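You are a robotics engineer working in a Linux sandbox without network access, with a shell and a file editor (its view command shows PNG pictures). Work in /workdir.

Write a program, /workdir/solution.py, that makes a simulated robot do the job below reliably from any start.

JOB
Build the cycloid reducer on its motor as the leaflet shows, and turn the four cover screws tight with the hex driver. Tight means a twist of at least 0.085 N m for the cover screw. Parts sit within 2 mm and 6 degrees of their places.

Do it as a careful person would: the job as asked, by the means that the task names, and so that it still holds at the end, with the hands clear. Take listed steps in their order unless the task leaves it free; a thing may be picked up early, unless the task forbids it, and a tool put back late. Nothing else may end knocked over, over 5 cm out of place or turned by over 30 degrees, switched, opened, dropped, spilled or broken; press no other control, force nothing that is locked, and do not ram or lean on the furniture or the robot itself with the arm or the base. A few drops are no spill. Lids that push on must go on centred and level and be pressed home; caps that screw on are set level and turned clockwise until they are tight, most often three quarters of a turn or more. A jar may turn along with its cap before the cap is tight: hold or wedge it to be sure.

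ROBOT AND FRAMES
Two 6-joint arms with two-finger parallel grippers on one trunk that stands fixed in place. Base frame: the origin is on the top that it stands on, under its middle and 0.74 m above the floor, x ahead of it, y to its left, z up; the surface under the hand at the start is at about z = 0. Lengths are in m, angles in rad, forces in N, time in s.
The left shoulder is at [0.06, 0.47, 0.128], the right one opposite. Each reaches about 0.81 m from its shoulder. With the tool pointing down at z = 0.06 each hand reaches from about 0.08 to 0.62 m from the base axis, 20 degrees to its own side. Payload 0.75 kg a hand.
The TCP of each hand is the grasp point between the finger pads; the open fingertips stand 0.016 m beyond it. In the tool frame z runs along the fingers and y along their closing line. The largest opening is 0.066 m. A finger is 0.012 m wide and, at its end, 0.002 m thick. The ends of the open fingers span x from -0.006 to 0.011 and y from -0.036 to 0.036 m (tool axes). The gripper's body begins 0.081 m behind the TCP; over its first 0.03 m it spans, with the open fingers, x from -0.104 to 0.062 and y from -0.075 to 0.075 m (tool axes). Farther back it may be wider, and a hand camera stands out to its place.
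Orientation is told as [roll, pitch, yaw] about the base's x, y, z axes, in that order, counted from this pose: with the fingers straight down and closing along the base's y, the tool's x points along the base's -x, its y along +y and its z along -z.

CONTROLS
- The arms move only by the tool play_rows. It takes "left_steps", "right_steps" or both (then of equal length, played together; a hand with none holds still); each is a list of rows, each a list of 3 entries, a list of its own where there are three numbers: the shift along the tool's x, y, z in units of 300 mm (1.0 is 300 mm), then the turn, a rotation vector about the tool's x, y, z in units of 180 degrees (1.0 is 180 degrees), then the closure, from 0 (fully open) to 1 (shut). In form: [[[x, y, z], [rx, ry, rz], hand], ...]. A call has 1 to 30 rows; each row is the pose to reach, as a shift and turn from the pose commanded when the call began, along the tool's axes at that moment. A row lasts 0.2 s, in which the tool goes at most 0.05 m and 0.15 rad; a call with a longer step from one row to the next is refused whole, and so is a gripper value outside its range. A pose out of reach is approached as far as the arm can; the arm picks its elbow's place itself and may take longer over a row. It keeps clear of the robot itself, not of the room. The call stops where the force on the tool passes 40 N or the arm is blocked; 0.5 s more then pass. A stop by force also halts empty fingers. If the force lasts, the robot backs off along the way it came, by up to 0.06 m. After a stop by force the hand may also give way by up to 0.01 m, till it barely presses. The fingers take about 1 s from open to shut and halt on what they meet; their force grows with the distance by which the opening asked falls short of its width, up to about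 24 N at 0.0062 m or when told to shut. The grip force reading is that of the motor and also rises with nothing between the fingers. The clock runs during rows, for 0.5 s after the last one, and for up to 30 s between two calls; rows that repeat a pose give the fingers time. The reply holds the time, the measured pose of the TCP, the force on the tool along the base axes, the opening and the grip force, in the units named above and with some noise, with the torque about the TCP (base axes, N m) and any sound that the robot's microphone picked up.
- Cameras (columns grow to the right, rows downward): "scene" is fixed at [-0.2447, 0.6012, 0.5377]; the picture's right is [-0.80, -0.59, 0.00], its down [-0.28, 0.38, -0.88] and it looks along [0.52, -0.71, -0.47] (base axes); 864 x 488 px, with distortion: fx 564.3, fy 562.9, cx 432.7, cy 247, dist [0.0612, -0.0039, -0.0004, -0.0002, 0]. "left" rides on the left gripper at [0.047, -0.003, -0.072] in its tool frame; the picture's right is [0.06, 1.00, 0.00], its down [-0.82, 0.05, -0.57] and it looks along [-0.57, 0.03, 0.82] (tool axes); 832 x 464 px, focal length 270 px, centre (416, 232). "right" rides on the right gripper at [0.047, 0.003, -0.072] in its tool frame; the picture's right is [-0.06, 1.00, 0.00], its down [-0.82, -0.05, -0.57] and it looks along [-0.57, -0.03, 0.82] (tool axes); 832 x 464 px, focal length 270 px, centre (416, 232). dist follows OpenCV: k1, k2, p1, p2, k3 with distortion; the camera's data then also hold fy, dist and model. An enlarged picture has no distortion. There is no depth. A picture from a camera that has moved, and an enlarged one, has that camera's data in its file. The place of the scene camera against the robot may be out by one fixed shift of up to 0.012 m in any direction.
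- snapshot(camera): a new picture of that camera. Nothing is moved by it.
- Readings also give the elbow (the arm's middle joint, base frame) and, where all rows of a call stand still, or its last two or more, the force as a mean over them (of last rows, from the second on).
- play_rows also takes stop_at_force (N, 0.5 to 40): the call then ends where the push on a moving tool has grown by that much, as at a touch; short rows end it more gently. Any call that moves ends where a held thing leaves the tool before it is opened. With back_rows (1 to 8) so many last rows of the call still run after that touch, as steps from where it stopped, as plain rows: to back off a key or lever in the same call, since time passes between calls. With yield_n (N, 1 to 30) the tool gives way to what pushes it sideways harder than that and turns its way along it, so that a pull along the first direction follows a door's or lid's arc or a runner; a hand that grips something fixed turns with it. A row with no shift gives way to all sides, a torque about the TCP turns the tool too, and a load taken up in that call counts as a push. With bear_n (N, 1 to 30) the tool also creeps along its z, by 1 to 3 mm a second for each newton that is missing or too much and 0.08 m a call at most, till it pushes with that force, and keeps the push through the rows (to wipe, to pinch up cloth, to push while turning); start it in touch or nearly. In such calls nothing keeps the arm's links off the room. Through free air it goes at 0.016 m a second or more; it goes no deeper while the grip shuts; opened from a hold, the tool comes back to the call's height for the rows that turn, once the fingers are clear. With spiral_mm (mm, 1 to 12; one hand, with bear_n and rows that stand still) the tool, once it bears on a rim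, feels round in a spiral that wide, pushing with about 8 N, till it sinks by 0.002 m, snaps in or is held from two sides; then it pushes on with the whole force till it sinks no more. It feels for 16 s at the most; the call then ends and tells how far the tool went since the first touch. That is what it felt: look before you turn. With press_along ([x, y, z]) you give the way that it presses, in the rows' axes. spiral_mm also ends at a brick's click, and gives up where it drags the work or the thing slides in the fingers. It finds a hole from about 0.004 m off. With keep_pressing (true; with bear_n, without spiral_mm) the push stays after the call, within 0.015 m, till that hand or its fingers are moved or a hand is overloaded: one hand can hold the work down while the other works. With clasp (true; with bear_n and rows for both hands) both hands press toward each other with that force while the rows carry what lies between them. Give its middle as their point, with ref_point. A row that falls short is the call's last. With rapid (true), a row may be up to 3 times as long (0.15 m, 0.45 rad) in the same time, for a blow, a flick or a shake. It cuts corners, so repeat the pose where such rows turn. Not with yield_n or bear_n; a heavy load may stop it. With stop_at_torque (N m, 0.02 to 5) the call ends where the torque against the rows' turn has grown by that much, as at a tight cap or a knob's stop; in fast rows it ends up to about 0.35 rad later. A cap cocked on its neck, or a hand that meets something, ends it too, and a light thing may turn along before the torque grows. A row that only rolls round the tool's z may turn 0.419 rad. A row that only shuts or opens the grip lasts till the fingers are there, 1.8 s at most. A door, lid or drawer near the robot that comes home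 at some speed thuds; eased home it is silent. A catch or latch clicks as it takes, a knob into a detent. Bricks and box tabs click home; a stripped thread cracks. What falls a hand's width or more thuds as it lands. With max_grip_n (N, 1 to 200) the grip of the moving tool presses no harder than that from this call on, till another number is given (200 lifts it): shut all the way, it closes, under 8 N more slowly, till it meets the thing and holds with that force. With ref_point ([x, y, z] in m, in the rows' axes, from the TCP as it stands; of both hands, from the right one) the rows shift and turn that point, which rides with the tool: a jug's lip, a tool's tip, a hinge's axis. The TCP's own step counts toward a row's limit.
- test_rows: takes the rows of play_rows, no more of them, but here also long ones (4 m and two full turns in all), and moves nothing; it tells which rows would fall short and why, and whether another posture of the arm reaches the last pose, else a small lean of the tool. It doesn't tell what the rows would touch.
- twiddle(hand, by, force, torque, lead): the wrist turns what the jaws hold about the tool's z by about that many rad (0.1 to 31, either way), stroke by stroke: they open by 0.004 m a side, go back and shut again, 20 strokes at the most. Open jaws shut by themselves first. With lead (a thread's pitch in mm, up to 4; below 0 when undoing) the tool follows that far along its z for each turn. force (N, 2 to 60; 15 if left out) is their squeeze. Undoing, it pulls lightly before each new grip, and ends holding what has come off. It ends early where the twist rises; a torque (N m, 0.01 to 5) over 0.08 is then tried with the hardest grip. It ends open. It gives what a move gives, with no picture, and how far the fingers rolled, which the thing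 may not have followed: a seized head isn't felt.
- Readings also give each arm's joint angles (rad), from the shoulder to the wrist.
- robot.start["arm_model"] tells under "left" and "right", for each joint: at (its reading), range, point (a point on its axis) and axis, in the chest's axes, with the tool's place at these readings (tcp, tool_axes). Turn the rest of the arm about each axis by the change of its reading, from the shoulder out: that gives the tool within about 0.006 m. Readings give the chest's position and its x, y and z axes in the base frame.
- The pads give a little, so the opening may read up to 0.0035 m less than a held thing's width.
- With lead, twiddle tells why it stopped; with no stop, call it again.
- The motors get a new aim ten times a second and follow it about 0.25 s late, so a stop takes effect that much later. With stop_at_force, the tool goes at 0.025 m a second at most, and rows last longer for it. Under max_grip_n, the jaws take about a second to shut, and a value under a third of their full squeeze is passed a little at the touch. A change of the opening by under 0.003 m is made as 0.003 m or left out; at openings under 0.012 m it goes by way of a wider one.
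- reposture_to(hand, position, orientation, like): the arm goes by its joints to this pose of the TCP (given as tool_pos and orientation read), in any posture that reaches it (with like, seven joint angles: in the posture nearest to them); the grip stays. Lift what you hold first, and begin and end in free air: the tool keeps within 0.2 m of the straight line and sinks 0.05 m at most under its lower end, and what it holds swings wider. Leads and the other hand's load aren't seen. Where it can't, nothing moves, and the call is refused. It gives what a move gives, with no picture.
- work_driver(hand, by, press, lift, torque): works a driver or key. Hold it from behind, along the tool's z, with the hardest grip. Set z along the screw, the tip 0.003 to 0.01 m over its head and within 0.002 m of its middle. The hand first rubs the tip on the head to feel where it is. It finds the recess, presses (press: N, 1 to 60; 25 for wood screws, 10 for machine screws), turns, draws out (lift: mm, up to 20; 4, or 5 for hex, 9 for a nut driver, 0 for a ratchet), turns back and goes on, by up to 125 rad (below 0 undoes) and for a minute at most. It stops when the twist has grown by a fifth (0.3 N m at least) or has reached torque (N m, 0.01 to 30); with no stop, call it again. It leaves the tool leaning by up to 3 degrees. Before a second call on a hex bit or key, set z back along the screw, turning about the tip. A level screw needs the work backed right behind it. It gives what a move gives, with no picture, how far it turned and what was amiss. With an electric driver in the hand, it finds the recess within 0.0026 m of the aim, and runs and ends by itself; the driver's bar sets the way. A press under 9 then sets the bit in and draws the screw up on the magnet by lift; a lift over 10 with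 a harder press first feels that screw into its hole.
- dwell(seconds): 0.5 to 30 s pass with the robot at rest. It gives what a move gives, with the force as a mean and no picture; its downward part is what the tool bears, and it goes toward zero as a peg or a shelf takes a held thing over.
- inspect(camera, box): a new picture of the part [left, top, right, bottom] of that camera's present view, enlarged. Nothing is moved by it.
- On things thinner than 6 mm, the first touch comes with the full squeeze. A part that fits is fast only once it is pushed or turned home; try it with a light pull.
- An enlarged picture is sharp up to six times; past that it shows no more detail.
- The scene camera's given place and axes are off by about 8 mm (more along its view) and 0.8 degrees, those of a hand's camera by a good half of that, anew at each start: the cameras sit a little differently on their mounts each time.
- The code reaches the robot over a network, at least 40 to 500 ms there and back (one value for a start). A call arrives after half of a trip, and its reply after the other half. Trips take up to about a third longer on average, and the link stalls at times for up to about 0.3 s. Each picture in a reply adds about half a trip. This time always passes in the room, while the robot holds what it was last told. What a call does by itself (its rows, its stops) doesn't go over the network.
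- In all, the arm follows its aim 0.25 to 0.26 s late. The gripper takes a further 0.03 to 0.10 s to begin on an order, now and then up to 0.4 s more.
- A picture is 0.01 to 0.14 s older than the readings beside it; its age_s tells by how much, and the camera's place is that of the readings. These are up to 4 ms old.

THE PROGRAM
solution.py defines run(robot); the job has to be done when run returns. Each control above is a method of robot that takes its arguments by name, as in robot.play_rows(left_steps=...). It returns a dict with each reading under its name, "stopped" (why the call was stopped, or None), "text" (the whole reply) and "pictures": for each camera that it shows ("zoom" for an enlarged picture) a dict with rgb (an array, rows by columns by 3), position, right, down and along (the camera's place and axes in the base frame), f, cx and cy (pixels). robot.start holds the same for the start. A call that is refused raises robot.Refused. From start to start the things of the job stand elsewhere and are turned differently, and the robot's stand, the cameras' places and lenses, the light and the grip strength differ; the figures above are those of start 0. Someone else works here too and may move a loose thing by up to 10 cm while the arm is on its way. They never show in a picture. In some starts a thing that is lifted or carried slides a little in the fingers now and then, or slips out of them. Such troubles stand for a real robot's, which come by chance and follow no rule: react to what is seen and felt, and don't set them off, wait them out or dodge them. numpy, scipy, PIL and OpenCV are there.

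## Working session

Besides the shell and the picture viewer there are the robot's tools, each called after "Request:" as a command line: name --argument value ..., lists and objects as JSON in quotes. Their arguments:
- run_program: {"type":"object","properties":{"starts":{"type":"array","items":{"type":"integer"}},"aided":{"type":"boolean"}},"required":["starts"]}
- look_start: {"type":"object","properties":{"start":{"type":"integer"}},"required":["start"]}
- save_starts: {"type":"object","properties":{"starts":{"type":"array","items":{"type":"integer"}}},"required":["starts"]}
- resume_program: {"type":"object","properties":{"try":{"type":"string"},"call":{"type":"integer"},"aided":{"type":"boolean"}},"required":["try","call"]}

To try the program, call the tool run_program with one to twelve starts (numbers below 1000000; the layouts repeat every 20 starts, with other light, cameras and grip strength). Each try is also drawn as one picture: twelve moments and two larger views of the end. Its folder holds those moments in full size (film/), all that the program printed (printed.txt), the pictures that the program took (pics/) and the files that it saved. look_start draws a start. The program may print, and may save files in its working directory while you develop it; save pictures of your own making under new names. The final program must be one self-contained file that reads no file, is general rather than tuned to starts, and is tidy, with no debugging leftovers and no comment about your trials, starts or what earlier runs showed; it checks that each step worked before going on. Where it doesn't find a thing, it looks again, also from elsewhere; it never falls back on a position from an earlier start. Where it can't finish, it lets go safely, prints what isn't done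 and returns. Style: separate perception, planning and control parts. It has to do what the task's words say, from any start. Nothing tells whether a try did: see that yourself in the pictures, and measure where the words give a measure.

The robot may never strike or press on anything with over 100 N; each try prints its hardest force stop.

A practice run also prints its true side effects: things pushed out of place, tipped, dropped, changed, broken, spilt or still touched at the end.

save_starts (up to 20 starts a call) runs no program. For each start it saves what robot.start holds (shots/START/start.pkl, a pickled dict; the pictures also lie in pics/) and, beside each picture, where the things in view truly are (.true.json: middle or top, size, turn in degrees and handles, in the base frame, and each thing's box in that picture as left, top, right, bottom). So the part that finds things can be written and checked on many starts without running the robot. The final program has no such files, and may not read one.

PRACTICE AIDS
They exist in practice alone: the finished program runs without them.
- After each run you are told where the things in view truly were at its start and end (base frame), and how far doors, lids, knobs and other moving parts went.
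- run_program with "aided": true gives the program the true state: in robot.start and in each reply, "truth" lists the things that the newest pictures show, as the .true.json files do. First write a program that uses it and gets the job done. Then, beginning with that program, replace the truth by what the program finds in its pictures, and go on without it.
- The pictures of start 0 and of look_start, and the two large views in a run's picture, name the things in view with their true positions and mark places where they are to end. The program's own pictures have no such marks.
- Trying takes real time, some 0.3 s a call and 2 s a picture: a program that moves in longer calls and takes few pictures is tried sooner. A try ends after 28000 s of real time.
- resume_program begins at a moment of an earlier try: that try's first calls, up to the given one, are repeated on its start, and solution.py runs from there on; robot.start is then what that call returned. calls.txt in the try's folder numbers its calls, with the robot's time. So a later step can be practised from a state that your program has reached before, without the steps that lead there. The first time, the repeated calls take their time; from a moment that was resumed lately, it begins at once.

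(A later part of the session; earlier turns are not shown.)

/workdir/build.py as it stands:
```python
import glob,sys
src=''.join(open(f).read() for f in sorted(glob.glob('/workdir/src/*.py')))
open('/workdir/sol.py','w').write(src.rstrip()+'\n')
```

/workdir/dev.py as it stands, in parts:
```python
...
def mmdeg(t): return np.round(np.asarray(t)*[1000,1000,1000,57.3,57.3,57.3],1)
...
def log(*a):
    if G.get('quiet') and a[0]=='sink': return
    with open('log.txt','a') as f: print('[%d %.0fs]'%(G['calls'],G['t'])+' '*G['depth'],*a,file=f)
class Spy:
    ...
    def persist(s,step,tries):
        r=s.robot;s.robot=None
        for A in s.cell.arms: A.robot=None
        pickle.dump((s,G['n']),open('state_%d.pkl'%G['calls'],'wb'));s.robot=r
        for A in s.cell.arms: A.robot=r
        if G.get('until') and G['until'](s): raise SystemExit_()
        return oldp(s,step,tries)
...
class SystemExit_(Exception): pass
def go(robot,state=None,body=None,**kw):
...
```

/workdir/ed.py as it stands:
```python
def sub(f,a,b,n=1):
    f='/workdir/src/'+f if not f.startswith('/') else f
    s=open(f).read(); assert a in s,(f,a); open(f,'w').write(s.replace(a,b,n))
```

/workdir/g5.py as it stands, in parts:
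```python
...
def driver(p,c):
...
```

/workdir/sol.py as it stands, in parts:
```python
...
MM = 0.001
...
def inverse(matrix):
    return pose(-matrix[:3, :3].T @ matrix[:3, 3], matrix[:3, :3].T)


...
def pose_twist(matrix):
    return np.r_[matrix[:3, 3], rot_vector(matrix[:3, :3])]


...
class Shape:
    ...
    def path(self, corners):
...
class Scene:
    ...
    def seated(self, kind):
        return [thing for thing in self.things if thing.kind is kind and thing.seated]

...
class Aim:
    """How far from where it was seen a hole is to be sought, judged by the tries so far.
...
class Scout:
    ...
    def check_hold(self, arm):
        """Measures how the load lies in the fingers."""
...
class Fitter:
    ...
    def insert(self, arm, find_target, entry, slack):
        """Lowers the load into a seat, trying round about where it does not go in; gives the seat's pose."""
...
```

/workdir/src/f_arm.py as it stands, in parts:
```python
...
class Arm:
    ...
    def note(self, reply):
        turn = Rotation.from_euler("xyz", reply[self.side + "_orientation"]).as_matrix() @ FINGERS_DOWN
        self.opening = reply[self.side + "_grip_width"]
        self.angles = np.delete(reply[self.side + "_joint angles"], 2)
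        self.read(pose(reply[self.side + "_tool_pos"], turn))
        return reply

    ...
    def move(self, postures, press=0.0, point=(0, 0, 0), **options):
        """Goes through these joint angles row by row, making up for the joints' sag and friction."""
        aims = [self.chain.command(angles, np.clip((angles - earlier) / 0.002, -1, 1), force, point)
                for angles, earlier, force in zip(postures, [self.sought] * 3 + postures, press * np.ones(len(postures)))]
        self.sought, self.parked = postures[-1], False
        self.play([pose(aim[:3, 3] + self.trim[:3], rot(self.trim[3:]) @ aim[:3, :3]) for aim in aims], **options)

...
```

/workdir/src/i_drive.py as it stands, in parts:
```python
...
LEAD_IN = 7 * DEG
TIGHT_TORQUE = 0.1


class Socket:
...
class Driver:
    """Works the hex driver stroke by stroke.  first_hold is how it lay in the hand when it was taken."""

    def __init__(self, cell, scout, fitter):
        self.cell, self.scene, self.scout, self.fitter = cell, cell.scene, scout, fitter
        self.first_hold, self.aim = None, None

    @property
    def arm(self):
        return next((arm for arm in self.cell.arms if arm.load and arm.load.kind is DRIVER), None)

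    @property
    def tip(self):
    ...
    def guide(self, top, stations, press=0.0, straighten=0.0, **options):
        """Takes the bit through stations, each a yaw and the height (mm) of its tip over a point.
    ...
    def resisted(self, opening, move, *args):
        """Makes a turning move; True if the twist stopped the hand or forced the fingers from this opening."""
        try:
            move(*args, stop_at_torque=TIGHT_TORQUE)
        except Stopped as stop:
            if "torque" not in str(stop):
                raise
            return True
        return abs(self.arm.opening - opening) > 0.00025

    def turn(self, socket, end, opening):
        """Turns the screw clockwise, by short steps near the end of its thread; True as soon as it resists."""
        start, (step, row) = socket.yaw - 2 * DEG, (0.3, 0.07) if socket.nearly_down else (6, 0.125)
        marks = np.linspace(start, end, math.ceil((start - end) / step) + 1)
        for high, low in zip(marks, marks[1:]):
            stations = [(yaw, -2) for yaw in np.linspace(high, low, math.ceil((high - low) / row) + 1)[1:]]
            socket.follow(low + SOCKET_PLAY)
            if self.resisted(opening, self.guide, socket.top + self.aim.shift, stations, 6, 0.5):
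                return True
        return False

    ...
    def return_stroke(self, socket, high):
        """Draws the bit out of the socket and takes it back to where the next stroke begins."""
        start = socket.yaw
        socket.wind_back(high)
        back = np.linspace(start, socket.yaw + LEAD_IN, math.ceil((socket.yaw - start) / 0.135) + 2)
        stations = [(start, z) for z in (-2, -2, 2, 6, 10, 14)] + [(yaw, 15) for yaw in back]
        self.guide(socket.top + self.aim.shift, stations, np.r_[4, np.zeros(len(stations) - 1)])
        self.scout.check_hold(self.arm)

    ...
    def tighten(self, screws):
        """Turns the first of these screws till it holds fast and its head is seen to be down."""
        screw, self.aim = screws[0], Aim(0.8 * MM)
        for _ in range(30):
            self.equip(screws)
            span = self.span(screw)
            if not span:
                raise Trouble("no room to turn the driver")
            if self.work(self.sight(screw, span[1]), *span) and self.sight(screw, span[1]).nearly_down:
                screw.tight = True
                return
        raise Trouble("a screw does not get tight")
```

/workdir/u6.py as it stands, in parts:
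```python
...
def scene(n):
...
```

```bash
cd /workdir && grep -v "held_driver" runs/060_start7/log.txt | cut -c1-200 | sed -n 60,135p | grep -v "assembly\|sink\|lower\|resting\|fallen\|_hole"; cat src/e4_drive.py
```

```text
[990 1387s]   161_seated_screw 0.82/193 [-0.2 -0.1  3.1  0.2 -0.4  0. ] true-err [-3.5 -1.9 -0.7] tilt 0 0.1s
[990 1387s]  sight -> left 3.1 T [0.103]
[995 1395s]  peck yaw 158 ([-4]) aim [-1.  -0.2] poised [ 1.1 -0.6] tip [-1.3 -1.2 -3.5] in left 3.1 T [0.103] held [ 1.7 -5.8  0.3 -4.2 -1.3  3. ] Q0.12 hy -174
[996 1398s]  turn -> 97 tip [ 1.2  1.3 -3.7]  Q0.05/0.0
[1002 1407s]  peck yaw 161 ([2]) aim [-1.  -0.2] poised [0.3 0.7] tip [-1.1 -1.  -3.9] in left 2.9 T [0.102] held [ 2.5 -7.5  0.4 -5.3 -1.7  3. ] Q0.08 hy -171
[1003 1409s]  turn -> 97 tip [ 1.5  1.2 -3.9]  Q0.07/0.0
[1009 1419s]  peck yaw 161 ([1]) aim [-1.  -0.2] poised [-0.8  0.9] tip [-1.2 -1.  -3.7] in left 2.8 T [0.102] held [ 2.7 -8.2  0.7 -5.8 -1.8  3.3] Q0.06 hy -172
[1010 1422s]  turn -> 97 tip [ 1.8  1.4 -3.9]  Q0.04/0.0
[1016 1431s]  peck yaw 161 ([1]) aim [-1.  -0.4] poised [0.9 0.7] tip [-1.3 -0.7 -3.5] in left 2.6 T [0.102] held [ 2.7 -8.3  1.1 -5.9 -1.9  3.1] Q0.10 hy -171
[1017 1434s]  turn -> 97 tip [ 1.6  1.1 -4. ]  Q0.03/0.0
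[1023 1443s]  peck yaw 161 ([1]) aim [-1.  -0.4] poised [-0.3  0.8] tip [-0.9 -1.4 -4.1] in left 2.4 T [0.102] held [ 2.7 -8.4  1.2 -5.9 -1.8  3.3] Q0.10 hy -171
[1024 1446s]  turn -> 97 tip [ 1.7  0.9 -3.9]  Q0.05/0.0
[1030 1456s]  peck yaw 161 ([1]) aim [-1.  -0.4] poised [ 1.2 -0.7] tip [-1.2 -1.6 -3.6] in left 2.3 T [0.102] held [ 2.9 -8.3  1.6 -6.  -2.   3.4] Q0.10 hy -172
[1031 1459s]  turn -> 97 tip [ 2.3  1.6 -3.9]  Q0.03/0.0
[1037 1468s]  peck yaw 161 ([2]) aim [-1.  -0.6] poised [-0.8  0.9] tip [-1.8 -0.5  0.4] OUT left 2.1 T [0.102] held [ 3.1 -8.6  2.  -6.2 -2.1  3.3] Q0.04 hy -172
[1043 1476s]  peck yaw 157 ([-2]) aim [-1.  -0.6] poised [0.1 0.8] tip [-1.  -1.7 -3.6] in left 2.1 T [0.102] held [ 3.3 -8.9  2.  -6.5 -2.3  3.4] Q0.13 hy -176
[1044 1478s]  turn -> 97 tip [ 2.8  2.  -3.7]  Q0.03/0.0
[1050 1488s]  peck yaw 161 ([1]) aim [-1.  -0.6] poised [0.9 0.4] tip [-1.  -0.8 -3.2] in left 1.9 T [0.101] held [ 3.7 -9.2  2.5 -6.7 -2.6  3.3] Q0.11 hy -171
[1051 1491s]  turn -> 97 tip [ 2.4  2.  -3.7]  Q0.09/0.0
[1053 1495s]  stow 
[1057 1503s]   enter_stand seen-rest [0.9 0.  0. ]
[1080 1532s]   enter_stand -> shift [ 0.4 -0.6  0. ] tip [ 0.6 -1.3 -5.7] hy 29
[1099 1556s]  take right driver at [ 280. -208.   66.] lean 35 cost 0.0
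[1127 1592s]  take -> w 26.2
[1133 1599s]   182_seated_screw 0.81/193 [-0.2 -0.1  1.9  0.2 -0.6  0. ] true-err [-3.5 -1.8  0.3] tilt 0 0.1s
[1133 1599s]  sight -> left 1.9 T [0.101]
[1138 1609s]  peck yaw 106 ([5]) aim [-1.  -0.6] poised [-0.7 -0.2] tip [ 0.   1.1 -1.7] OUT left 1.9 T [0.101] held [-0.  -0.1 -0.1 -0.2 -0.   0.1] Q0.09 hy 135
[1144 1618s]  peck yaw 162 ([4]) aim [-1.  -0.8] poised [ 0.2 -0.1] tip [-0.2 -0.7 -0.5] OUT left 1.9 T [0.101] held [-0.3 -0.6 -0.  -0.5  0.2  0.5] Q0.10 hy -169
[1150 1622s]   187_seated_screw 0.79/193 [-0.3 -0.1  1.8  0.2 -0.6  0. ] true-err [-3.5 -2.1  0.2] tilt 0 0.1s
[1150 1622s]  sight -> left 1.8 T [0.101]
[1155 1629s]  peck yaw 148 ([-1]) aim [-1.2 -0.8] poised [-1.   0.5] tip [-1.  -0.6 -3.9] in left 1.8 T [0.101] held [-0.6 -0.4 -0.1 -0.3  0.4  0.6] Q0.06 hy 177
[1156 1631s]  turn -> 100 tip [-1.6 -0.7 -3.8]  Q0.08/0.0
[1162 1640s]  peck yaw 164 ([0]) aim [-1.2 -0.8] poised [-0.7  0.3] tip [-1.1 -1.2 -3.7] in left 1.7 T [0.101] held [ 0.3 -2.6  0.1 -2.2 -0.4  1.1] Q0.12 hy -168
[1166 1647s]  turn -> 100 tip [-0.9 -0.6 -3.8]  Q0.06/0.0 Q0.06/0.0 Q0.07/0.0 Q0.08/0.0
[1172 1657s]  peck yaw 164 ([-2]) aim [-1.2 -0.8] poised [-0.1 -0.6] tip [-3.   0.3  0. ] OUT left 1.5 T [0.101] held [ 0.8 -4.   0.3 -3.3 -1.   0.6] Q0.13 hy -168
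[1178 1664s]  peck yaw 160 ([-6]) aim [-1.  -0.8] poised [-1.7  0.3] tip [-1.2 -1.  -3.5] in left 1.5 T [0.101] held [ 0.9 -4.2  0.3 -3.5 -0.9  1.2] Q0.12 hy -172
[1182 1672s]  turn -> 100 tip [-0.1  0.2 -3.8]  Q0.05/0.0 Q0.00/0.0 Q0.05/0.0 Q0.09/0.0
[1188 1681s]  peck yaw 164 ([0]) aim [-1.  -0.8] poised [-0.3  0.7] tip [-1.1 -0.6 -3.6] in left 1.3 T [0.101] held [ 1.2 -5.1  0.5 -4.2 -1.3  0.8] Q0.01 hy -168
[1192 1687s]  turn -> 100 tip [ 0.7  0.6 -3.8]  Q0.10/0.0 Q0.01/0.0 Q0.05/0.0 Q0.07/0.0
[1198 1696s]  peck yaw 164 ([0]) aim [-1.  -0.8] poised [-0.   0.8] tip [-1.3 -0.9 -3.6] in left 1.2 T [0.101] held [ 2.5 -6.9  0.9 -5.5 -2.1  1.4] Q0.12 hy -168
[1202 1703s]  turn -> 100 tip [ 0.9  1.1 -3.8]  Q0.08/0.0 Q0.01/0.0 Q0.02/0.0 Q0.09/0.0
[1208 1712s]  peck yaw 164 ([1]) aim [-1.  -0.8] poised [-1.  -0.2] tip [-0.8 -2.2 -3.9] in left 1.0 T [0.1] held [ 3.4 -8.4  1.  -6.3 -2.6  1.5] Q0.10 hy -169
[1212 1718s]  turn -> 100 tip [ 1.9  1.6 -3.8]  Q0.04/0.0 Q0.01/0.0 Q0.08/0.0 Q0.09/0.0
[1214 1722s]  stow 
[1218 1730s]   enter_stand seen-rest [1.1 0.  0. ]
[1235 1751s]   enter_stand -> shift [-0.2  0.6  0. ] tip [ 0.4  0.6 -5.1] hy 29
[1254 1775s]  take right driver at [ 281. -208.   67.] lean 35 cost 0.0
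[1282 1810s]  take -> w 26.4
[1288 1818s]   205_seated_screw 0.77/193 [-0.2 -0.1  1.   0.1 -0.5  0. ] true-err [-3.7 -2.   0.2] tilt 0 0.1s
[1288 1818s]  sight -> left 1.0 T [0.1]
[1293 1826s]  peck yaw 162 ([-1]) aim [-1. -1.] poised [-1. -0.] tip [-1.5 -0.5 -3.8] in left 1.0 T [0.1] held [-0.1 -0.1 -0.1 -0.2  0.   0.1] Q0.11 hy -168
[1297 1831s]  turn -> 100 tip [-2.6 -0.8 -3.7]  Q0.10/-0.2 Q0.02/-0.2 Q0.04/-0.2 Q0.10/-0.2
[1303 1841s]  peck yaw 164 ([-1]) aim [-1. -1.] poised [-0.6  0.5] tip [-0.9 -0.8 -3.7] in left 0.8 T [0.1] held [ 0.7 -3.4  0.1 -2.7 -0.7  0.9] Q0.09 hy -168
[1307 1847s]  turn -> 100 tip [-1.1 -0.3 -3.6]  Q0.05/0.0 Q0.00/0.0 Q0.08/0.0 Q0.10/0.0
[1313 1856s]  peck yaw 164 ([-1]) aim [-1. -1.] poised [ 0.4 -0. ] tip [-2.3 -0.5  0.3] OUT left 0.7 T [0.1] held [ 1.4 -5.7  0.3 -4.3 -1.2  1.7] Q0.08 hy -168
[1319 1864s]  peck yaw 160 ([-5]) aim [-1. -1.] poised [ 0.1 -0.3] tip [-0.8 -0.5 -3.5] in left 0.7 T [0.1] held [ 1.4 -5.6  0.3 -4.2 -1.3  1.3] Q0.08 hy -172
[1323 1871s]  turn -> 100 tip [ 0.7  0.5 -3.7]  Q0.08/0.0 Q0.02/0.0 Q0.05/0.0 Q0.07/0.0
[1329 1880s]  peck yaw 164 ([0]) aim [-1. -1.] poised [-0.3  0.3] tip [-0.9 -1.3 -3.5] in left 0.5 T [0.1] held [ 2.3 -7.3  0.6 -5.5 -1.8  1.7] Q0.12 hy -168
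# ======================================================================================
# Planning: the driver's grasp and its strokes
# ======================================================================================

SIXTH = 60 * DEG


def driver_grasp(yaw, lean):
    """The hand in the driver's frame, on two flats of the handle, with the camera on the lower side."""
    rotation = hand_rotation(yaw, -lean)
    return pose(DRIVER.hold * UP - rotation @ HANDLE_PAD, rotation)


def straightened(held, straight, share):
    """The driver's pose in the hand, swung part of the way back to a former direction about the fingers' hold."""
    return turned(held, HANDLE_PAD, share * rot_vector(turn_onto(held[:3, 2], straight[:3, 2])))


def stroke_span(obstacles, chain, held, head):
    """The least and the greatest yaw of the widest stroke that the arm can make on this screw head, or None."""
    yaws = np.arange(120) * 6 * DEG
    postures = []
    for yaw in yaws[:60]:
        low, high = (chain.reach(pose(head + lift * UP, rot_z(yaw)) @ inverse(held)) for lift in (-0.004, 0.012))
        easy = max(strain(chain, low), strain(chain, high)) < 1.5
        postures.append(low if easy and obstacles.arm_gap(chain, low, DRIVER.width) > 0.012 else None)
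    best, first = (0.0, 0.0), 0
    for k, (before, here) in enumerate(zip(postures * 2, (postures * 2)[1:]), 1):
        if before is None or here is None or np.abs(here - before).max() > 0.3:
            first = k
        best = max(best, (yaws[first], yaws[k]), key=lambda span: span[1] - span[0])
    sixths = min(int((best[1] - best[0] - 14 * DEG) // SIXTH), 4)
    return tuple(sum(best) / 2 + way * (sixths * SIXTH + 5 * DEG) / 2 for way in (-1, 1)) if sixths > 0 else None


def plan_driver(obstacles, arms, placement, heads, setbacks):
    """The arm and grasp that serve the first of these screw heads, and the others as well as may be."""
    best = Plan()
    for arm in arms:
        for lean in np.array([15, 24, 30, 35, 39]) * DEG:
            hands = [driver_grasp(k * SIXTH, lean) for k in range(6)]
            costs = [approach_cost(obstacles, arm.chain, placement @ hand, DRIVER.width + PLAY, 0.07)
                     + setback_cost(setbacks, arm, placement @ hand) for hand in hands]
            if min(costs) < math.inf:
                hand = hands[np.argmin(costs)]
                strokes = [stroke_span(obstacles, arm.chain, inverse(hand), head) for head in heads]
                cost = min(costs) + sum(2 * (1 + lean) / (span[1] - span[0]) if span else 4 for span in strokes)
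                if strokes[0] and cost < best.cost:
                    best = Plan(cost, arm, Grasp(hand, DRIVER.width, 0.0))
    return best
```

```bash
cd /workdir
python3 - <<'E'
from ed import sub
sub('src/i_drive.py','''        self.guide(socket.top + self.aim.shift, stations, np.r_[4, np.zeros(len(stations) - 1)])
''','''        self.guide(socket.top + self.aim.shift, stations, np.r_[4, np.zeros(len(stations) - 1)], STRAIGHTEN)
''')
sub('src/i_drive.py','stations, 6, 0.5)','stations, 6, STRAIGHTEN)')
sub('src/i_drive.py','TIGHT_TORQUE = 0.1\n','TIGHT_TORQUE = 0.1\nSTRAIGHTEN = 0.6\n')
E
python3 build.py
cat > solution.py <<'E'
import sys; sys.path.insert(0,'/workdir'); import dev
from dev import *
N=[0]
def body(job):
    D=Driver
    def probe(s,tag):
        arm=s.arm;h=arm.held;s.scout.check_hold(arm);log('   PROBE',tag,mmdeg(pose_twist(inverse(s.first_hold)@arm.held)));arm.held=h
    o1,o2=D.set_bit,D.turn
    def set_bit(s,k):
        r=o1(s,k);N[0]+=1
        if N[0]<7: probe(s,'set')
        if N[0]>18: raise SystemExit_()
        return r
    def turn(s,*a):
        r=o2(s,*a)
        if N[0]<7: probe(s,'turned')
        return r
    D.set_bit,D.turn=set_bit,turn
    screws=job.scene.seated(dev.SCREW)
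    job.persist(lambda: job.driver.tighten(screws),2)
def run(robot): dev.go(robot,state='/workdir/runs/052_start7/state_713.pkl',max_trouble=2,body=body)
E
```

```text
Traceback (most recent call last):
  File "<stdin>", line 2, in <module>
  File "/workdir/ed.py", line 3, in sub
    s=open(f).read(); assert a in s,(f,a); open(f,'w').write(s.replace(a,b,n))
      ~~~~^^^
FileNotFoundError: [Errno 2] No such file or directory: '/workdir/src/src/i_drive.py'
```

Request:
resume_program --try "052_start7" --call 713 --aided true

```text
start 7: the program ran to its end; ended at 1338 s after 243 calls; force stops 0; side effects: cy driver is still touched; picture: runs/061_start7/film.png
truly, at the start (base frame, m): ring roller middle [0.289, 0.204, 0.008], turned 95.0 degrees; ring roller middle [0.105, 0.031, 0.008], turned 150.0 degrees; ring roller middle [0.254, 0.285, 0.008], turned 132.0 degrees; ring roller middle [0.25, 0.156, 0.008], turned -78.0 degrees; ring roller middle [0.198, -0.041, 0.008], turned 46.0 degrees; ring roller middle [0.399, 0.146, 0.008], turned -45.0 degrees; ring roller middle [0.218, 0.205, 0.008], turned -95.0 degrees; eccentric cam middle [0.174, 0.303, 0.009], turned 152.0 degrees; cycloid disc middle [0.36, 0.274, 0.009], turned -89.0 degrees; output flange middle [0.18, 0.121, 0.025], turned -137.0 degrees; output bearing middle [0.403, -0.097, 0.006], turned -155.0 degrees; reducer cover middle [0.366, -0.41, 0.01], turned -76.0 degrees; cover screw middle [0.342, -0.152, 0.004], turned 65.0 degrees; cover screw middle [0.145, -0.05, 0.004], turned -11.0 degrees; cover screw middle [0.451, -0.193, 0.004], turned 16.0 degrees; cover screw middle [0.262, -0.106, 0.004], turned -166.0 degrees
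truly, at the end (base frame, m): ring roller middle [0.301, 0.06, 0.068], turned 82.0 degrees; ring roller middle [0.32, -0.024, 0.068], turned 120.0 degrees; ring roller middle [0.339, 0.06, 0.068], turned -78.0 degrees; ring roller middle [0.354, -0.007, 0.068], turned 14.0 degrees; cycloid disc middle [0.32, 0.018, 0.069], turned -91.0 degrees; output flange middle [0.32, 0.02, 0.086], turned -149.0 degrees; output bearing middle [0.32, 0.02, 0.088], turned -154.0 degrees; reducer cover middle [0.32, 0.021, 0.096], turned 0.0 degrees; cover screw middle [0.268, 0.072, 0.092], turned -171.0 degrees; cover screw middle [0.372, 0.072, 0.094], turned -167.0 degrees; cover screw middle [0.268, -0.032, 0.094], turned 165.0 degrees; stubby hex driver middle [0.268, 0.073, 0.162], turned 68.0 degrees; leaflet middle [0.579, 0.044, 0.133], turned -89.0 degrees
stopped by dev
calls 956 sim 1338 real 347 troubles 0
```

```bash
cd /workdir && grep "PROBE\|peck\|turn ->" runs/061_start7/log.txt | cut -c1-200 | sed 's/left .*held/held/'
```

```text
[755 1044s]  peck yaw 114 ([-1]) aim [0. 0.] poised [ 0.2 -0.6] tip [-0.3  1.  -3.9] in held [ 0.  -0.1 -0.1 -0.2 -0.   0.1] Q0.08 hy 142
[756 1044s]     PROBE set [-0.9  0.2  0.3  0.2  0.7  0.2]
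[757 1046s]  turn -> 100 tip [-0.1  0.7 -3.5]  Q0.09/0.0
[758 1046s]     PROBE turned [-0.7 -0.1  0.3 -0.1  0.5  0.2]
[764 1055s]  peck yaw 164 ([0]) aim [0.  0.2] poised [-0.6  2.6] tip [-0.1  2.   0.4] OUT held [ 0.  -1.3  0.3 -1.1 -0.   0.6] Q0.09 hy -169
[765 1055s]     PROBE set [-0.7 -0.1  0.2 -0.1  0.5  0.1]
[771 1063s]  peck yaw 160 ([-4]) aim [0. 0.] poised [0.2 0. ] tip [0.3 0.9 0.4] OUT held [-0.6 -0.7  0.3 -0.5  0.4  0.3] Q0.08 hy -172
[772 1063s]     PROBE set [-0.9 -0.4  0.2 -0.3  0.6  0.1]
[783 1076s]  peck yaw 105 ([1]) aim [-0.2 -0.2] poised [-0.   0.5] tip [-0.1 -0.2 -4.2] in held [-0.7 -0.8  0.3 -0.7  0.6  0.5] Q0.12 hy 133
[784 1076s]     PROBE set [-0.5 -1.2  0.8 -0.9  0.4  0.4]
[785 1077s]  turn -> 100 tip [-0.  -0.3 -3.9]  Q0.08/0.0
[786 1077s]     PROBE turned [-0.4 -1.4  0.8 -1.1  0.3  0.4]
[792 1086s]  peck yaw 164 ([2]) aim [-0.2 -0.2] poised [-1.   0.5] tip [-1.2 -0.  -3.9] in held [ 0.2 -2.4  0.7 -2.  -0.2  0.6] Q0.07 hy -169
[793 1086s]     PROBE set [-0.4 -1.6  1.  -1.3  0.3  0.4]
[794 1089s]  turn -> 100 tip [-0.2  0.  -3.9]  Q0.08/0.0
[795 1089s]     PROBE turned [ 0.2 -2.8  1.2 -2.2 -0.1  0.7]
[801 1098s]  peck yaw 164 ([-1]) aim [-0.4 -0.2] poised [-2.1  0.4] tip [-1.1 -0.3 -3.5] in held [ 0.8 -3.7  1.1 -3.  -0.7  0.6] Q0.09 hy -169
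[802 1098s]     PROBE set [-0.1 -2.6  1.8 -2.4 -0.1  0.8]
[803 1101s]  turn -> 100 tip [ 0.5  0.7 -3.5]  Q0.10/0.0
[804 1101s]     PROBE turned [ 0.5 -3.6  1.4 -2.9 -0.4  0.8]
[810 1111s]  peck yaw 164 ([0]) aim [-0.4 -0.2] poised [-0.3  0.6] tip [-1.2 -0.4 -3.5] in held [ 1.1 -4.3  1.4 -3.6 -1.1  0.3] Q0.08 hy -168
[811 1114s]  turn -> 100 tip [ 0.3  0.5 -4. ]  Q0.08/0.0
[817 1123s]  peck yaw 164 ([0]) aim [-0.6 -0.2] poised [0.2 0.6] tip [-0.9 -0.6 -3.5] in held [ 1.4 -5.2  1.8 -4.3 -1.3  0.5] Q0.10 hy -168
[818 1126s]  turn -> 100 tip [ 1.2  1.1 -3.6]  Q0.06/0.0
[824 1135s]  peck yaw 164 ([-1]) aim [-0.6 -0.2] poised [-0.4  0.2] tip [-0.9 -0.4 -3.4] in held [ 2.4 -6.2  2.2 -5.1 -2.1  0.4] Q0.09 hy -168
[825 1139s]  turn -> 100 tip [ 2.3  1.8 -3.8]  Q0.10/0.0
[831 1148s]  peck yaw 164 ([-1]) aim [-0.6 -0.2] poised [-0.4  0.1] tip [-0.9 -0.  -3.7] in held [ 2.8 -6.8  2.5 -5.6 -2.3  0.9] Q0.13 hy -169
[832 1152s]  turn -> 100 tip [ 2.4  2.1 -3.9]  Q0.06/0.0
[838 1161s]  peck yaw 164 ([1]) aim [-0.6 -0.2] poised [-0.  -0.3] tip [-1.2 -0.4 -3.6] in held [ 2.9 -6.9  2.8 -5.8 -2.4  1. ] Q0.11 hy -169
[839 1163s]  turn -> 100 tip [ 2.3  2.2 -3.7]  Q0.08/0.0
[845 1173s]  peck yaw 164 ([-1]) aim [-0.6 -0.2] poised [-0.8 -0.3] tip [-1.3 -1.  -3.5] in held [ 3.  -7.1  3.1 -5.9 -2.5  0.9] Q0.15 hy -169
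[846 1176s]  turn -> 100 tip [ 2.   1.8 -3.9]  Q0.08/0.0
[852 1186s]  peck yaw 164 ([0]) aim [-0.8 -0.2] poised [-0.1  0.3] tip [-1.  -0.9 -3.5] in held [ 3.3 -7.8  3.5 -6.4 -2.7  0.8] Q0.09 hy -169
[853 1188s]  turn -> 100 tip [ 2.5  2.1 -3.8]  Q0.06/0.0
[859 1198s]  peck yaw 164 ([0]) aim [-0.8 -0.4] poised [-0.4  1.6] tip [-1.  -0.7 -3.3] in held [ 3.7 -8.4  3.8 -6.9 -3.   0.9] Q0.10 hy -169
[860 1200s]  turn -> 100 tip [ 2.9  2.3 -4. ]  Q0.06/0.0
[929 1295s]  peck yaw 162 ([-1]) aim [-0.8 -0.4] poised [-0.  -0.6] tip [-1.8 -0.6 -4. ] in held [-0.  -0.1 -0.1 -0.2 -0.   0.1] Q0.09 hy -170
[930 1297s]  turn -> 100 tip [-1.9 -0.3 -3.8]  Q0.07/0.0
[936 1306s]  peck yaw 164 ([-1]) aim [-0.8 -0.4] poised [-0.5  1.5] tip [-1.1 -0.8 -3.7] in held [ 0.  -2.3  0.2 -1.9 -0.2  0.2] Q0.12 hy -168
[937 1309s]  turn -> 100 tip [-0.5 -0.  -3.5]  Q0.09/0.0
[943 1318s]  peck yaw 164 ([0]) aim [-0.8 -0.4] poised [-0.6  0.8] tip [-0.7 -0.9 -3.3] in held [ 0.6 -4.   0.3 -3.2 -0.6  0.7] Q0.09 hy -169
[944 1321s]  turn -> 100 tip [ 0.2  0.2 -3.5]  Q0.09/0.0
[950 1330s]  peck yaw 164 ([-1]) aim [-0.8 -0.4] poised [0.7 0.6] tip [-2.7  1.   0. ] OUT held [ 0.9 -4.7  0.5 -3.7 -0.8  0.8] Q0.08 hy -169
[956 1338s]  peck yaw 160 ([-5]) aim [-0.8 -0.6] poised [-0.2  0.5] tip [-1.  -0.7 -3.3] in held [ 1.  -4.7  0.5 -3.7 -0.9  0.7] Q0.10 hy -172
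```

```bash
cd /workdir && cat ed.py && python3 - <<'E'
from ed import sub
f='i_drive.py'
sub(f,'''        self.guide(socket.top + self.aim.shift, stations, np.r_[4, np.zeros(len(stations) - 1)])
''','''        self.guide(socket.top + self.aim.shift, stations, np.r_[4, np.zeros(len(stations) - 1)], STRAIGHTEN)
''')
sub(f,'stations, 6, 0.5)','stations, 6, STRAIGHTEN)')
sub(f,'TIGHT_TORQUE = 0.1\n','TIGHT_TORQUE = 0.1\nSTRAIGHTEN = 0.6\n')
E
python3 build.py; sed -i 's/N\[0\]<7/N[0]<0/; s/N\[0\]>18/N[0]>22/' solution.py; cat src/e3_grasp.py | head -60
```

```text
def sub(f,a,b,n=1):
    f='/workdir/src/'+f if not f.startswith('/') else f
    s=open(f).read(); assert a in s,(f,a); open(f,'w').write(s.replace(a,b,n))
# ======================================================================================
# Planning: views and grasps
# ======================================================================================

TIP_CORNERS = np.array([[8.6, 0, 17.0], [-1.25, 0, 16.7]]) * MM
FULL_OPENING = 0.066
PLAY = 0.009
HOVER = 0.035
CLEAR = 0.018

Grasp = collections.namedtuple("Grasp", "hand width cost")
Plan = collections.namedtuple("Plan", "cost arm grasp target", defaults=(math.inf, None, None, None))


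class Aim:
    """How far from where it was seen a hole is to be sought, judged by the tries so far.

    reach is how far off the hole's middle a try is still likely to go in.
    """

    STEP = 0.2 * MM
    SHIFTS = np.moveaxis(np.mgrid[-20:21, -20:21, :1][..., 0], 0, 2) * STEP

    def __init__(self, reach):
        self.reach, self.belief = reach, self.near(0 * UP, 0.8 * MM)

    def near(self, shift, width):
        return np.exp(-0.5 * (np.linalg.norm((self.SHIFTS - shift)[..., :2], axis=2) / width) ** 2)

    @property
    def shift(self):
        return self.SHIFTS.reshape(-1, 3)[gaussian_filter(self.belief, self.reach / self.STEP).argmax()]

    def learn(self, shift, entered):
        chance = 0.8 * self.near(shift, self.reach)
        belief = self.belief * (chance + 0.01 if entered else 1 - chance)
        self.belief = gaussian_filter(belief / belief.sum(), 0.7)


def vantage(chain, mount, point, rotation, distance, off_axis=14 * DEG):
    """The joint angles at which the camera sees the point from this distance, clear of the fingers."""
    sight = mount[:3, 3] + distance * np.array([-math.sin(off_axis), 0, math.cos(off_axis)])
    return chain.reach(pose(point - rotation @ sight, rotation))


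def survey_postures(chain, aside):
    """Postures from which one arm's camera covers its half of the bench, moved outward by aside."""
    postures = []
    for x, y, yaw, pitch in ((0.16, 0.22, 0, 0.42), (0.22, 0.22, 0, 0.2), (0.3, 0.22, 0, 0.05), (0.37, 0.22, 0, -0.12),
                             (0.42, 0.22, 0, -0.3), (0.27, 0.16, -1.1, -0.15)):
        options = (chain.reach(pose([x, (y + aside) * chain.outward, 0.32], hand_rotation(yaw * chain.outward, pitch - less)))
                   for less in (0, 0.08, 0.16, 0.24, 0.32))
        postures += [angles for angles in options if strain(chain, angles) < math.inf][:1]
    return postures


def choose_vantage(obstacles, arm, point, distance, pitches, setbacks):
    """An easy posture from which the arm has a free view of the point, or None."""
    options = []
    for rank, pitch in enumerate(pitches):
```

Request:
resume_program --try "052_start7" --call 713 --aided true

```text
start 7: the program ran to its end; ended at 1289 s after 192 calls; force stops 0; side effects: cy driver is still touched; picture: runs/062_start7/film.png
truly, at the start (base frame, m): ring roller middle [0.289, 0.204, 0.008], turned 95.0 degrees; ring roller middle [0.105, 0.031, 0.008], turned 150.0 degrees; ring roller middle [0.254, 0.285, 0.008], turned 132.0 degrees; ring roller middle [0.25, 0.156, 0.008], turned -78.0 degrees; ring roller middle [0.198, -0.041, 0.008], turned 46.0 degrees; ring roller middle [0.399, 0.146, 0.008], turned -45.0 degrees; ring roller middle [0.218, 0.205, 0.008], turned -95.0 degrees; eccentric cam middle [0.174, 0.303, 0.009], turned 152.0 degrees; cycloid disc middle [0.36, 0.274, 0.009], turned -89.0 degrees; output flange middle [0.18, 0.121, 0.025], turned -137.0 degrees; output bearing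 middle [0.403, -0.097, 0.006], turned -155.0 degrees; reducer cover middle [0.366, -0.41, 0.01], turned -76.0 degrees; cover screw middle [0.342, -0.152, 0.004], turned 65.0 degrees; cover screw middle [0.145, -0.05, 0.004], turned -11.0 degrees; cover screw middle [0.451, -0.193, 0.004], turned 16.0 degrees; cover screw middle [0.262, -0.106, 0.004], turned -166.0 degrees
truly, at the end (base frame, m): ring roller middle [0.301, 0.06, 0.068], turned 82.0 degrees; ring roller middle [0.32, -0.024, 0.068], turned 120.0 degrees; ring roller middle [0.339, 0.06, 0.068], turned -78.0 degrees; ring roller middle [0.354, -0.007, 0.068], turned 14.0 degrees; cycloid disc middle [0.32, 0.018, 0.069], turned -91.0 degrees; output flange middle [0.32, 0.02, 0.086], turned -149.0 degrees; output bearing middle [0.32, 0.02, 0.088], turned -154.0 degrees; reducer cover middle [0.32, 0.021, 0.096], turned 0.0 degrees; cover screw middle [0.268, 0.072, 0.091], turned -50.0 degrees; cover screw middle [0.372, 0.072, 0.094], turned -167.0 degrees; cover screw middle [0.268, -0.032, 0.094], turned 165.0 degrees; stubby hex driver middle [0.267, 0.072, 0.161], turned 73.0 degrees; leaflet middle [0.579, 0.044, 0.133], turned -89.0 degrees
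stopped by dev
calls 905 sim 1289 real 318 troubles 0
```

```bash
cd /workdir && grep "PROBE\|peck\|turn ->\|stow" runs/062_start7/log.txt | cut -c1-200 | sed 's/left .*held/held/'
```

```text
[755 1044s]  peck yaw 114 ([-1]) aim [0. 0.] poised [ 1.4 -0.1] tip [-0.7  0.2 -4.2] in held [-0.  -0.1 -0.1 -0.2 -0.1 -0.1] Q0.03 hy 144
[756 1045s]  turn -> 100 tip [-0.5  0.2 -4. ]  Q0.09/-0.2
[762 1055s]  peck yaw 164 ([0]) aim [-0.2  0. ] poised [-0.3  0.2] tip [-1.3  0.7 -3.6] in held [ 0.4 -2.   0.2 -1.6 -0.5  0.7] Q0.09 hy -168
[763 1057s]  turn -> 100 tip [ 0.1  0.7 -3.8]  Q0.08/0.0
[769 1066s]  peck yaw 164 ([-2]) aim [-0.4  0.2] poised [0.8 0.8] tip [-1.6 -0.3 -4.1] in held [ 0.1 -2.3  0.5 -1.9 -0.4  0.4] Q0.11 hy -168
[770 1069s]  turn -> 100 tip [ 0.3  1.  -3.9]  Q0.07/0.0
[776 1078s]  peck yaw 164 ([-1]) aim [-0.6  0. ] poised [-0.3  1. ] tip [-1.4  0.2 -3.5] in held [-0.5 -2.5  0.9 -2.   0.2  1. ] Q0.08 hy -168
[777 1081s]  turn -> 100 tip [ 0.6  0.4 -3.6]  Q0.05/0.0
[783 1090s]  peck yaw 164 ([-2]) aim [-0.6  0.2] poised [0.6 0.6] tip [-2.5  1.1  0.4] OUT held [-0.5 -2.8  1.2 -2.2  0.2  0.8] Q0.10 hy -168
[789 1098s]  peck yaw 160 ([1]) aim [-0.6  0. ] poised [0.3 1.2] tip [-1.3  0.2 -3.9] in held [-0.6 -2.5  1.2 -2.   0.3  1.1] Q0.07 hy -172
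[790 1101s]  turn -> 100 tip [ 0.3  0.4 -3.5]  Q0.05/0.0
[796 1110s]  peck yaw 164 ([1]) aim [-0.6  0. ] poised [-0.7  1.3] tip [-1.1 -0.4 -3.4] in held [-0.3 -3.1  1.7 -2.5  0.1  1.1] Q0.08 hy -169
[797 1113s]  turn -> 100 tip [ 1.3  0.8 -3.9]  Q0.06/0.0
[803 1122s]  peck yaw 164 ([-1]) aim [-0.6  0. ] poised [-1.5  1.3] tip [-1.3 -0.4 -3.5] in held [-0.5 -2.4  2.1 -2.   0.3  1.1] Q0.10 hy -168
[804 1125s]  turn -> 100 tip [ 0.5  0.7 -3.6]  Q0.07/0.0
[810 1134s]  peck yaw 164 ([-1]) aim [-0.8  0. ] poised [-0.6 -0.1] tip [-1.  -0.4 -3.5] in held [-0.7 -2.3  2.3 -1.9  0.4  1. ] Q0.14 hy -169
[811 1137s]  turn -> 100 tip [-0.   0.  -3.5]  Q0.03/0.0
[817 1146s]  peck yaw 164 ([1]) aim [-0.8  0. ] poised [0.4 0.3] tip [-0.9 -0.3 -3.3] in held [-0.3 -2.9  2.4 -2.4  0.1  1. ] Q0.10 hy -168
[818 1149s]  turn -> 100 tip [ 0.7  0.6 -3.8]  Q0.04/0.0
[824 1158s]  peck yaw 164 ([0]) aim [-0.8  0. ] poised [0.3 0.8] tip [-0.8  1.2  0.2] OUT held [ 0.  -3.2  2.6 -2.7 -0.2  1.1] Q0.09 hy -168
[830 1166s]  peck yaw 160 ([-4]) aim [-0.8 -0.2] poised [-2.   1.1] tip [-1.  -0.8 -3.4] in held [-0.1 -3.   2.6 -2.5 -0.1  1.1] Q0.11 hy -172
[831 1168s]  turn -> 100 tip [-1.1 -0.9 -3.5]  Q0.07/0.0
[837 1178s]  peck yaw 164 ([1]) aim [-0.8 -0.2] poised [0.2 1.6] tip [-1.  -1.4 -3.6] in held [ 0.6 -4.4  2.8 -3.6 -0.7  1.3] Q0.12 hy -168
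[838 1180s]  turn -> 100 tip [ 1.   0.6 -3.6]  Q0.05/0.0
[844 1190s]  peck yaw 164 ([-1]) aim [-0.8 -0.4] poised [-0.2  0.4] tip [-1.1 -0.2 -3.5] in held [ 0.1 -3.4  2.9 -2.9 -0.3  1.2] Q0.11 hy -168
[845 1193s]  turn -> 100 tip [ 0.6  0.4 -3.9]  Q0.09/0.0
[851 1202s]  peck yaw 164 ([-1]) aim [-0.8 -0.4] poised [-0.2  1.3] tip [-0.3  1.1  0.1] OUT held [ 0.5 -4.   3.2 -3.3 -0.7  0.9] Q0.07 hy -168
[857 1210s]  peck yaw 160 ([-5]) aim [-0.8 -0.4] poised [-0.6  0.3] tip [-1.2 -0.2 -3.7] in held [-0.  -3.   3.2 -2.6 -0.2  1. ] Q0.08 hy -172
[858 1212s]  turn -> 100 tip [ 0.3  0.2 -3.5]  Q0.08/0.0
[864 1222s]  peck yaw 164 ([1]) aim [-1.  -0.4] poised [-1.5  0.4] tip [-2.4 -0.5 -0. ] OUT held [-0.1 -3.   3.3 -2.6 -0.2  1. ] Q0.08 hy -168
[870 1229s]  peck yaw 160 ([-3]) aim [-0.8 -0.4] poised [0.2 0.2] tip [-1.2 -0.4 -3.7] in held [-0.7 -1.4  3.2 -1.3  0.3  0.9] Q0.11 hy -172
[871 1232s]  turn -> 100 tip [-0.9 -0.5 -3.4]  Q0.08/0.0
[877 1242s]  peck yaw 164 ([0]) aim [-0.8 -0.4] poised [-1.7  0.2] tip [-1.4 -0.6 -3.6] in held [-0.3 -2.4  3.3 -2.2  0.   1.3] Q0.12 hy -169
[878 1244s]  turn -> 100 tip [-0.2 -0.2 -3.6]  Q0.12/0.0
[884 1253s]  peck yaw 164 ([2]) aim [-0.8 -0.4] poised [0.5 2.2] tip [-1.2 -0.3 -3.8] in held [ 0.1 -3.3  3.5 -2.9 -0.4  1.1] Q0.09 hy -168
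[885 1255s]  turn -> 100 tip [ 0.2  0.2 -3.7]  Q0.05/0.0
[891 1265s]  peck yaw 164 ([1]) aim [-0.8 -0.4] poised [-0.7  0.7] tip [-1.3 -1.1 -3.5] in held [ 0.1 -3.4  3.7 -3.  -0.4  1.2] Q0.11 hy -168
[892 1268s]  turn -> 100 tip [ 0.1 -0.1 -3.9]  Q0.08/0.0
[898 1277s]  peck yaw 164 ([1]) aim [-1.  -0.4] poised [0.1 0.1] tip [-1.2 -0.9 -3.5] in held [ 0.8 -4.3  4.  -3.7 -1.   1.2] Q0.11 hy -168
[899 1280s]  turn -> 100 tip [ 0.7  0.4 -3.4]  Q0.09/0.0
[905 1289s]  peck yaw 164 ([0]) aim [-1.  -0.6] poised [0.7 1. ] tip [-1.1 -1.1 -3.8] in held [ 1.1 -4.3  4.1 -3.9 -1.5  0.2] Q0.10 hy -167
```

```bash
cd /workdir
python3 - <<'E'
from ed import sub
f='i_drive.py'
sub(f,'''        """Makes a turning move; True if the twist stopped the hand or forced the fingers from this opening."""
        try:
            move(*args, stop_at_torque=TIGHT_TORQUE)
        except Stopped as stop:
            if "torque" not in str(stop):
                raise
            return True
        return abs(self.arm.opening - opening) > 0.00025
''','''        """Makes a turning move; True if the twist stopped the hand, is well over the usual, or parts the fingers."""
        try:
            move(*args, stop_at_torque=TIGHT_TORQUE)
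        except Stopped as stop:
            if "torque" not in str(stop):
                raise
            return True
        if len(self.twists) > 8 and self.arm.twist > max(self.twists[:-3]) + 2 * TIGHT_TORQUE:
            return True
        self.twists.append(self.arm.twist)
        return self.arm.opening > opening + 0.00035
''')
sub(f,"self.first_hold, self.aim = None, None","self.first_hold, self.aim, self.twists = None, None, []")
sub(f,'''first_hold is how it lay in the hand when it was taken."""''','''first_hold is how it lay in the hand when it was taken.

    twists are the torques read so far while turning the present screw.
    """''')
sub(f,"screw, self.aim = screws[0], Aim(0.8 * MM)","screw, self.aim, self.twists = screws[0], Aim(0.8 * MM), []")
sub('f_arm.py','''self.opening = reply[self.side + "_grip_width"]''','''self.opening, self.twist = reply[self.side + "_grip_width"], reply[self.side + "_torque"][2]''')
E
python3 build.py; cat > solution.py <<'E'
import sys; sys.path.insert(0,'/workdir'); import dev
def run(robot): dev.go(robot,max_trouble=8)
E
cp solution.py stub.py; df -h /workdir | tail -1; du -sh runs; free -g | head -2; cat src/h_fit.py
```

```text
/dev/vda        252G  6.8G   75G   9% /
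4.4G	runs
               total        used        free      shared  buff/cache   available
Mem:               3           0           3           0           0           3
# ======================================================================================
# Control: taking, setting down and fitting
# ======================================================================================


class Fitter:
    """Moves things with the fingers."""

    def __init__(self, cell, scout):
        self.cell, self.scene, self.scout = cell, cell.scene, scout

    def take(self, arm, thing, grasp):
        kind, opening = thing.kind, grasp.width + PLAY
        clear = apply(thing.pose, kind.points)[:, 2].max() - apply(thing.pose @ grasp.hand, TIP_CORNERS)[:, 2].min() + 0.003
        hover = max(HOVER, clear + 0.014)
        arm.grip(opening)
        self.cell.go(arm, arm.posture(shifted(thing.pose @ grasp.hand, hover * UP)))
        fit = fit_resting(arm.look(thing.middle, kind.size + 0.008), kind, thing.pose, 0.005)
        if fit.share < 0.5:
            raise Trouble("the %s is not under the fingers" % kind.name)
        thing.pose = fit.pose
        hand = thing.pose @ grasp.hand
        arm.sink(hand, clear)
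        if arm.lower(hand, 0.001 if kind is SCREW else 0.0) > 0.004:
            raise Trouble("the fingers met something above the %s" % kind.name)
        held = inverse(arm.hand) @ thing.pose
        arm.grip(0)
        if not -0.0035 < arm.opening - grasp.width < 0.0025:
            raise Trouble("the fingers missed the %s" % kind.name)
        arm.load, arm.held = thing, shifted(held, (0, inverse(grasp.hand)[1, 3] - held[1, 3], 0))
        arm.rise(hover)

    def release(self, arm):
        """Eases the push, lets the load go where it is, and draws back."""
        sought = arm.chain.true_hand(arm.sought)
        arm.glide(shifted(sought, max(arm.hand[2, 3] - sought[2, 3] - 0.0007, 0) * UP))
        thing, arm.load = arm.load, None
        thing.pose = arm.hand @ arm.held
        arm.grip(arm.opening + PLAY)
        tips = apply(arm.hand, TIP_CORNERS)[:, 2].min()
        arm.rise(max(HOVER, apply(thing.pose, thing.kind.points)[:, 2].max() - tips + 0.015))

    def set_down(self, arm, target):
        """Sets the load down on the bench in this pose."""
        thing, hand = arm.load, target @ inverse(arm.held)
        self.cell.go(arm, arm.posture(shifted(hand, HOVER * UP)))
        arm.sink(hand, 0.006)
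        arm.lower(hand, 0.002)
        self.release(arm)
        thing.pose = target

    @staticmethod
    def coax(arm, hand, slack):
        """Lowers the load to this pose of the hand, circling where it catches; tells whether it got there."""
        efforts, beyond = ((), 0.002) if arm.load.kind is SCREW else (((0.0025, 5), (0.003, 8)), 0.0)
        left, tries = arm.lower(hand, beyond), 0
        while left > slack and tries < len(efforts):
            before, left, tries = left, arm.circle(hand, arm.held[:3, 3], *efforts[tries]), tries + 1
            if before - left > 0.002:
                left, tries = arm.lower(hand), 0
        return left <= slack

    def insert(self, arm, find_target, entry, slack):
        """Lowers the load into a seat, trying round about where it does not go in; gives the seat's pose."""
        aim = Aim(0.55 * MM)
        for _ in range(10):
            self.scout.check_hold(arm)
            target = find_target()
            hand = shifted(target, aim.shift) @ inverse(arm.held)
            arm.sink(hand, entry + 0.003)
            if self.coax(arm, hand, slack):
                return target
            aim.learn(aim.shift, False)
            arm.glide(shifted(hand, (entry + CLEAR) * UP))
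        raise Trouble("the %s does not go in" % arm.load.kind.name)

    @staticmethod
    def press_on(arm, seat):
        """Centres the ring in the fingers on the end of its shaft and pushes it down."""
        hand = seat @ inverse(arm.held)
        arm.circle(hand, arm.held[:3, 3], 0.002, 6)
        arm.push(hand, arm.held[:3, 3], 28)

    def press_home(self, thing, seat):
        """Pushes a ring down its shaft with both fingertips; gives the arm that did it."""
        plan = self.cell.planner(thing).press([seat @ turn for turn in thing.kind.turns()], 0.032)
        if plan.arm is None:
            raise Trouble("no arm can press the %s" % thing.kind.name)
        arm, left = plan.arm, thing.pose[2, 3] - seat[2, 3]
        self.cell.go(arm, arm.posture(shifted(plan.target @ plan.grasp.hand, (left + HOVER) * UP)))
        arm.grip(plan.grasp.width)
        seen = fit_seated(arm.look(thing.middle, 0.03), thing.kind, seat, [left], 0.002)
        hand = pose([*seen.pose[:2, 3], seat[2, 3]], plan.target[:3, :3]) @ plan.grasp.hand
        arm.sink(hand, left + 0.004)
        arm.lower(hand)
        arm.push(hand, TIP_CORNERS.mean(0), 32)
        arm.glide(shifted(hand, (arm.height_over(hand) + HOVER) * UP), 0.005)
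        return arm

    def true_cam(self):
        """Looks whether the disc has turned the cam on its shaft, and nudges the disc sideways till it is true."""
        disc, seat = self.scene.seated(DISC)[0], self.scene.fixtures["motor"] @ CAM_SEAT
        targets = [seat @ pose(-0.005 * UP, rot_z(turn)) for turn in (0, -0.4, 0.4)]
        plan = self.cell.planner(disc).press(targets, DISC.width + PLAY)
        if plan.arm is None:
            raise Trouble("no arm can reach the cam")
        arm, grasp = plan.arm, inverse(seat) @ plan.target @ plan.grasp.hand
        self.cell.go(arm, arm.posture(shifted(seat @ grasp, HOVER * UP)))
        arm.grip(plan.grasp.width)
        seat, reaches = self.scout.sight(arm, CAM_SEAT), {1: 0.0035, -1: 0.0035}
        hand = seat @ grasp
        for tries in range(16):
            twist = cam_twist(arm.look(apply(seat, CAM.height * UP), 0.015), seat)
            if abs(twist) < (2.5 + 0.12 * tries) * DEG:
                return arm.rise(HOVER)
            if not tries:
                arm.sink(hand, 0.008)
                arm.lower(hand)
            way = 1 if twist < 0 else -1
            reaches[way] += 0.0004
            arm.move([arm.posture(shifted(hand, way * share * reaches[way] * hand[:3, 1]))
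                      for share in (0.4, 0.7, 0.9, 1, 1, 1, 0.5, 0, 0)])
        raise Trouble("the cam does not turn")

    def check_seat(self, arm, thing, seat, heights):
        """Measures a part that was let go over its seat; gives how far it stands above it."""
        fit = fit_seated(arm.look(apply(seat, thing.kind.middle), thing.kind.size + 0.012), thing.kind, seat, heights)
        if fit.share < 0.4 or angle_between(fit.pose[:3, 2], seat[:3, 2]) > 5 * DEG:
            raise Trouble("the %s is not on its seat" % thing.kind.name)
        thing.pose = fit.pose
        return fit.pose[2, 3] - seat[2, 3]

    def fetch(self, seat):
        """Takes up a part for this seat, by way of better places on the bench if need be; gives its target."""
        motor = self.scene.fixtures["motor"]
        target, rise = motor @ seat.pose, seat.entry + CLEAR
        plans = [(self.cell.planner(thing).direct(target, rise), thing) for thing in self.scene.loose(seat.kind)]
        plan, thing = min(plans, key=lambda pair: (not pair[1].on_motor, pair[0].cost))
        for _ in range(4):
            arms = sorted(self.cell.arms, key=lambda arm: (arm is not plan.arm, norm(arm.chain.shoulder - thing.middle)))
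            self.scout.observe(arms, thing)
            plan, final = self.cell.planner(thing).plan(target, rise)
            if plan.arm is None:
                break
            self.take(plan.arm, thing, plan.grasp)
            if final:
                self.cell.go(plan.arm, plan.arm.posture(shifted(plan.target, rise * UP) @ inverse(plan.arm.held)))
                return plan.arm, inverse(motor) @ plan.target
            self.set_down(plan.arm, plan.target)
        raise Trouble("no way to bring the %s to its seat" % seat.kind.name)

    def fit(self, seat):
        """Brings a part to its seat and makes sure that it is home."""
        arm, place = self.fetch(seat)
        thing = arm.load
        home = self.insert(arm, lambda: self.scout.sight(arm, place), seat.entry, seat.slack)
        if seat.kind is BEARING:
            self.press_on(arm, home)
        self.release(arm)
        height = self.check_seat(arm, thing, home, np.arange(0, seat.slack + 0.002, 0.002))
        for _ in range(3):
            if seat.kind is BEARING and height > 0.001:
                height = self.check_seat(self.press_home(thing, home), thing, home, np.arange(0, height + 0.002, 0.002))
        if height > 0.0015:
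            raise Trouble("the %s stands %.0f mm above its seat" % (seat.kind.name, height / MM))
        twist = heading((inverse(home) @ thing.pose)[:3, 0]) if seat.kind.period else 0.0
        thing.pose, thing.seated = self.scene.fixtures["motor"] @ seat.pose @ pose(rotation=rot_z(twist)), True
```

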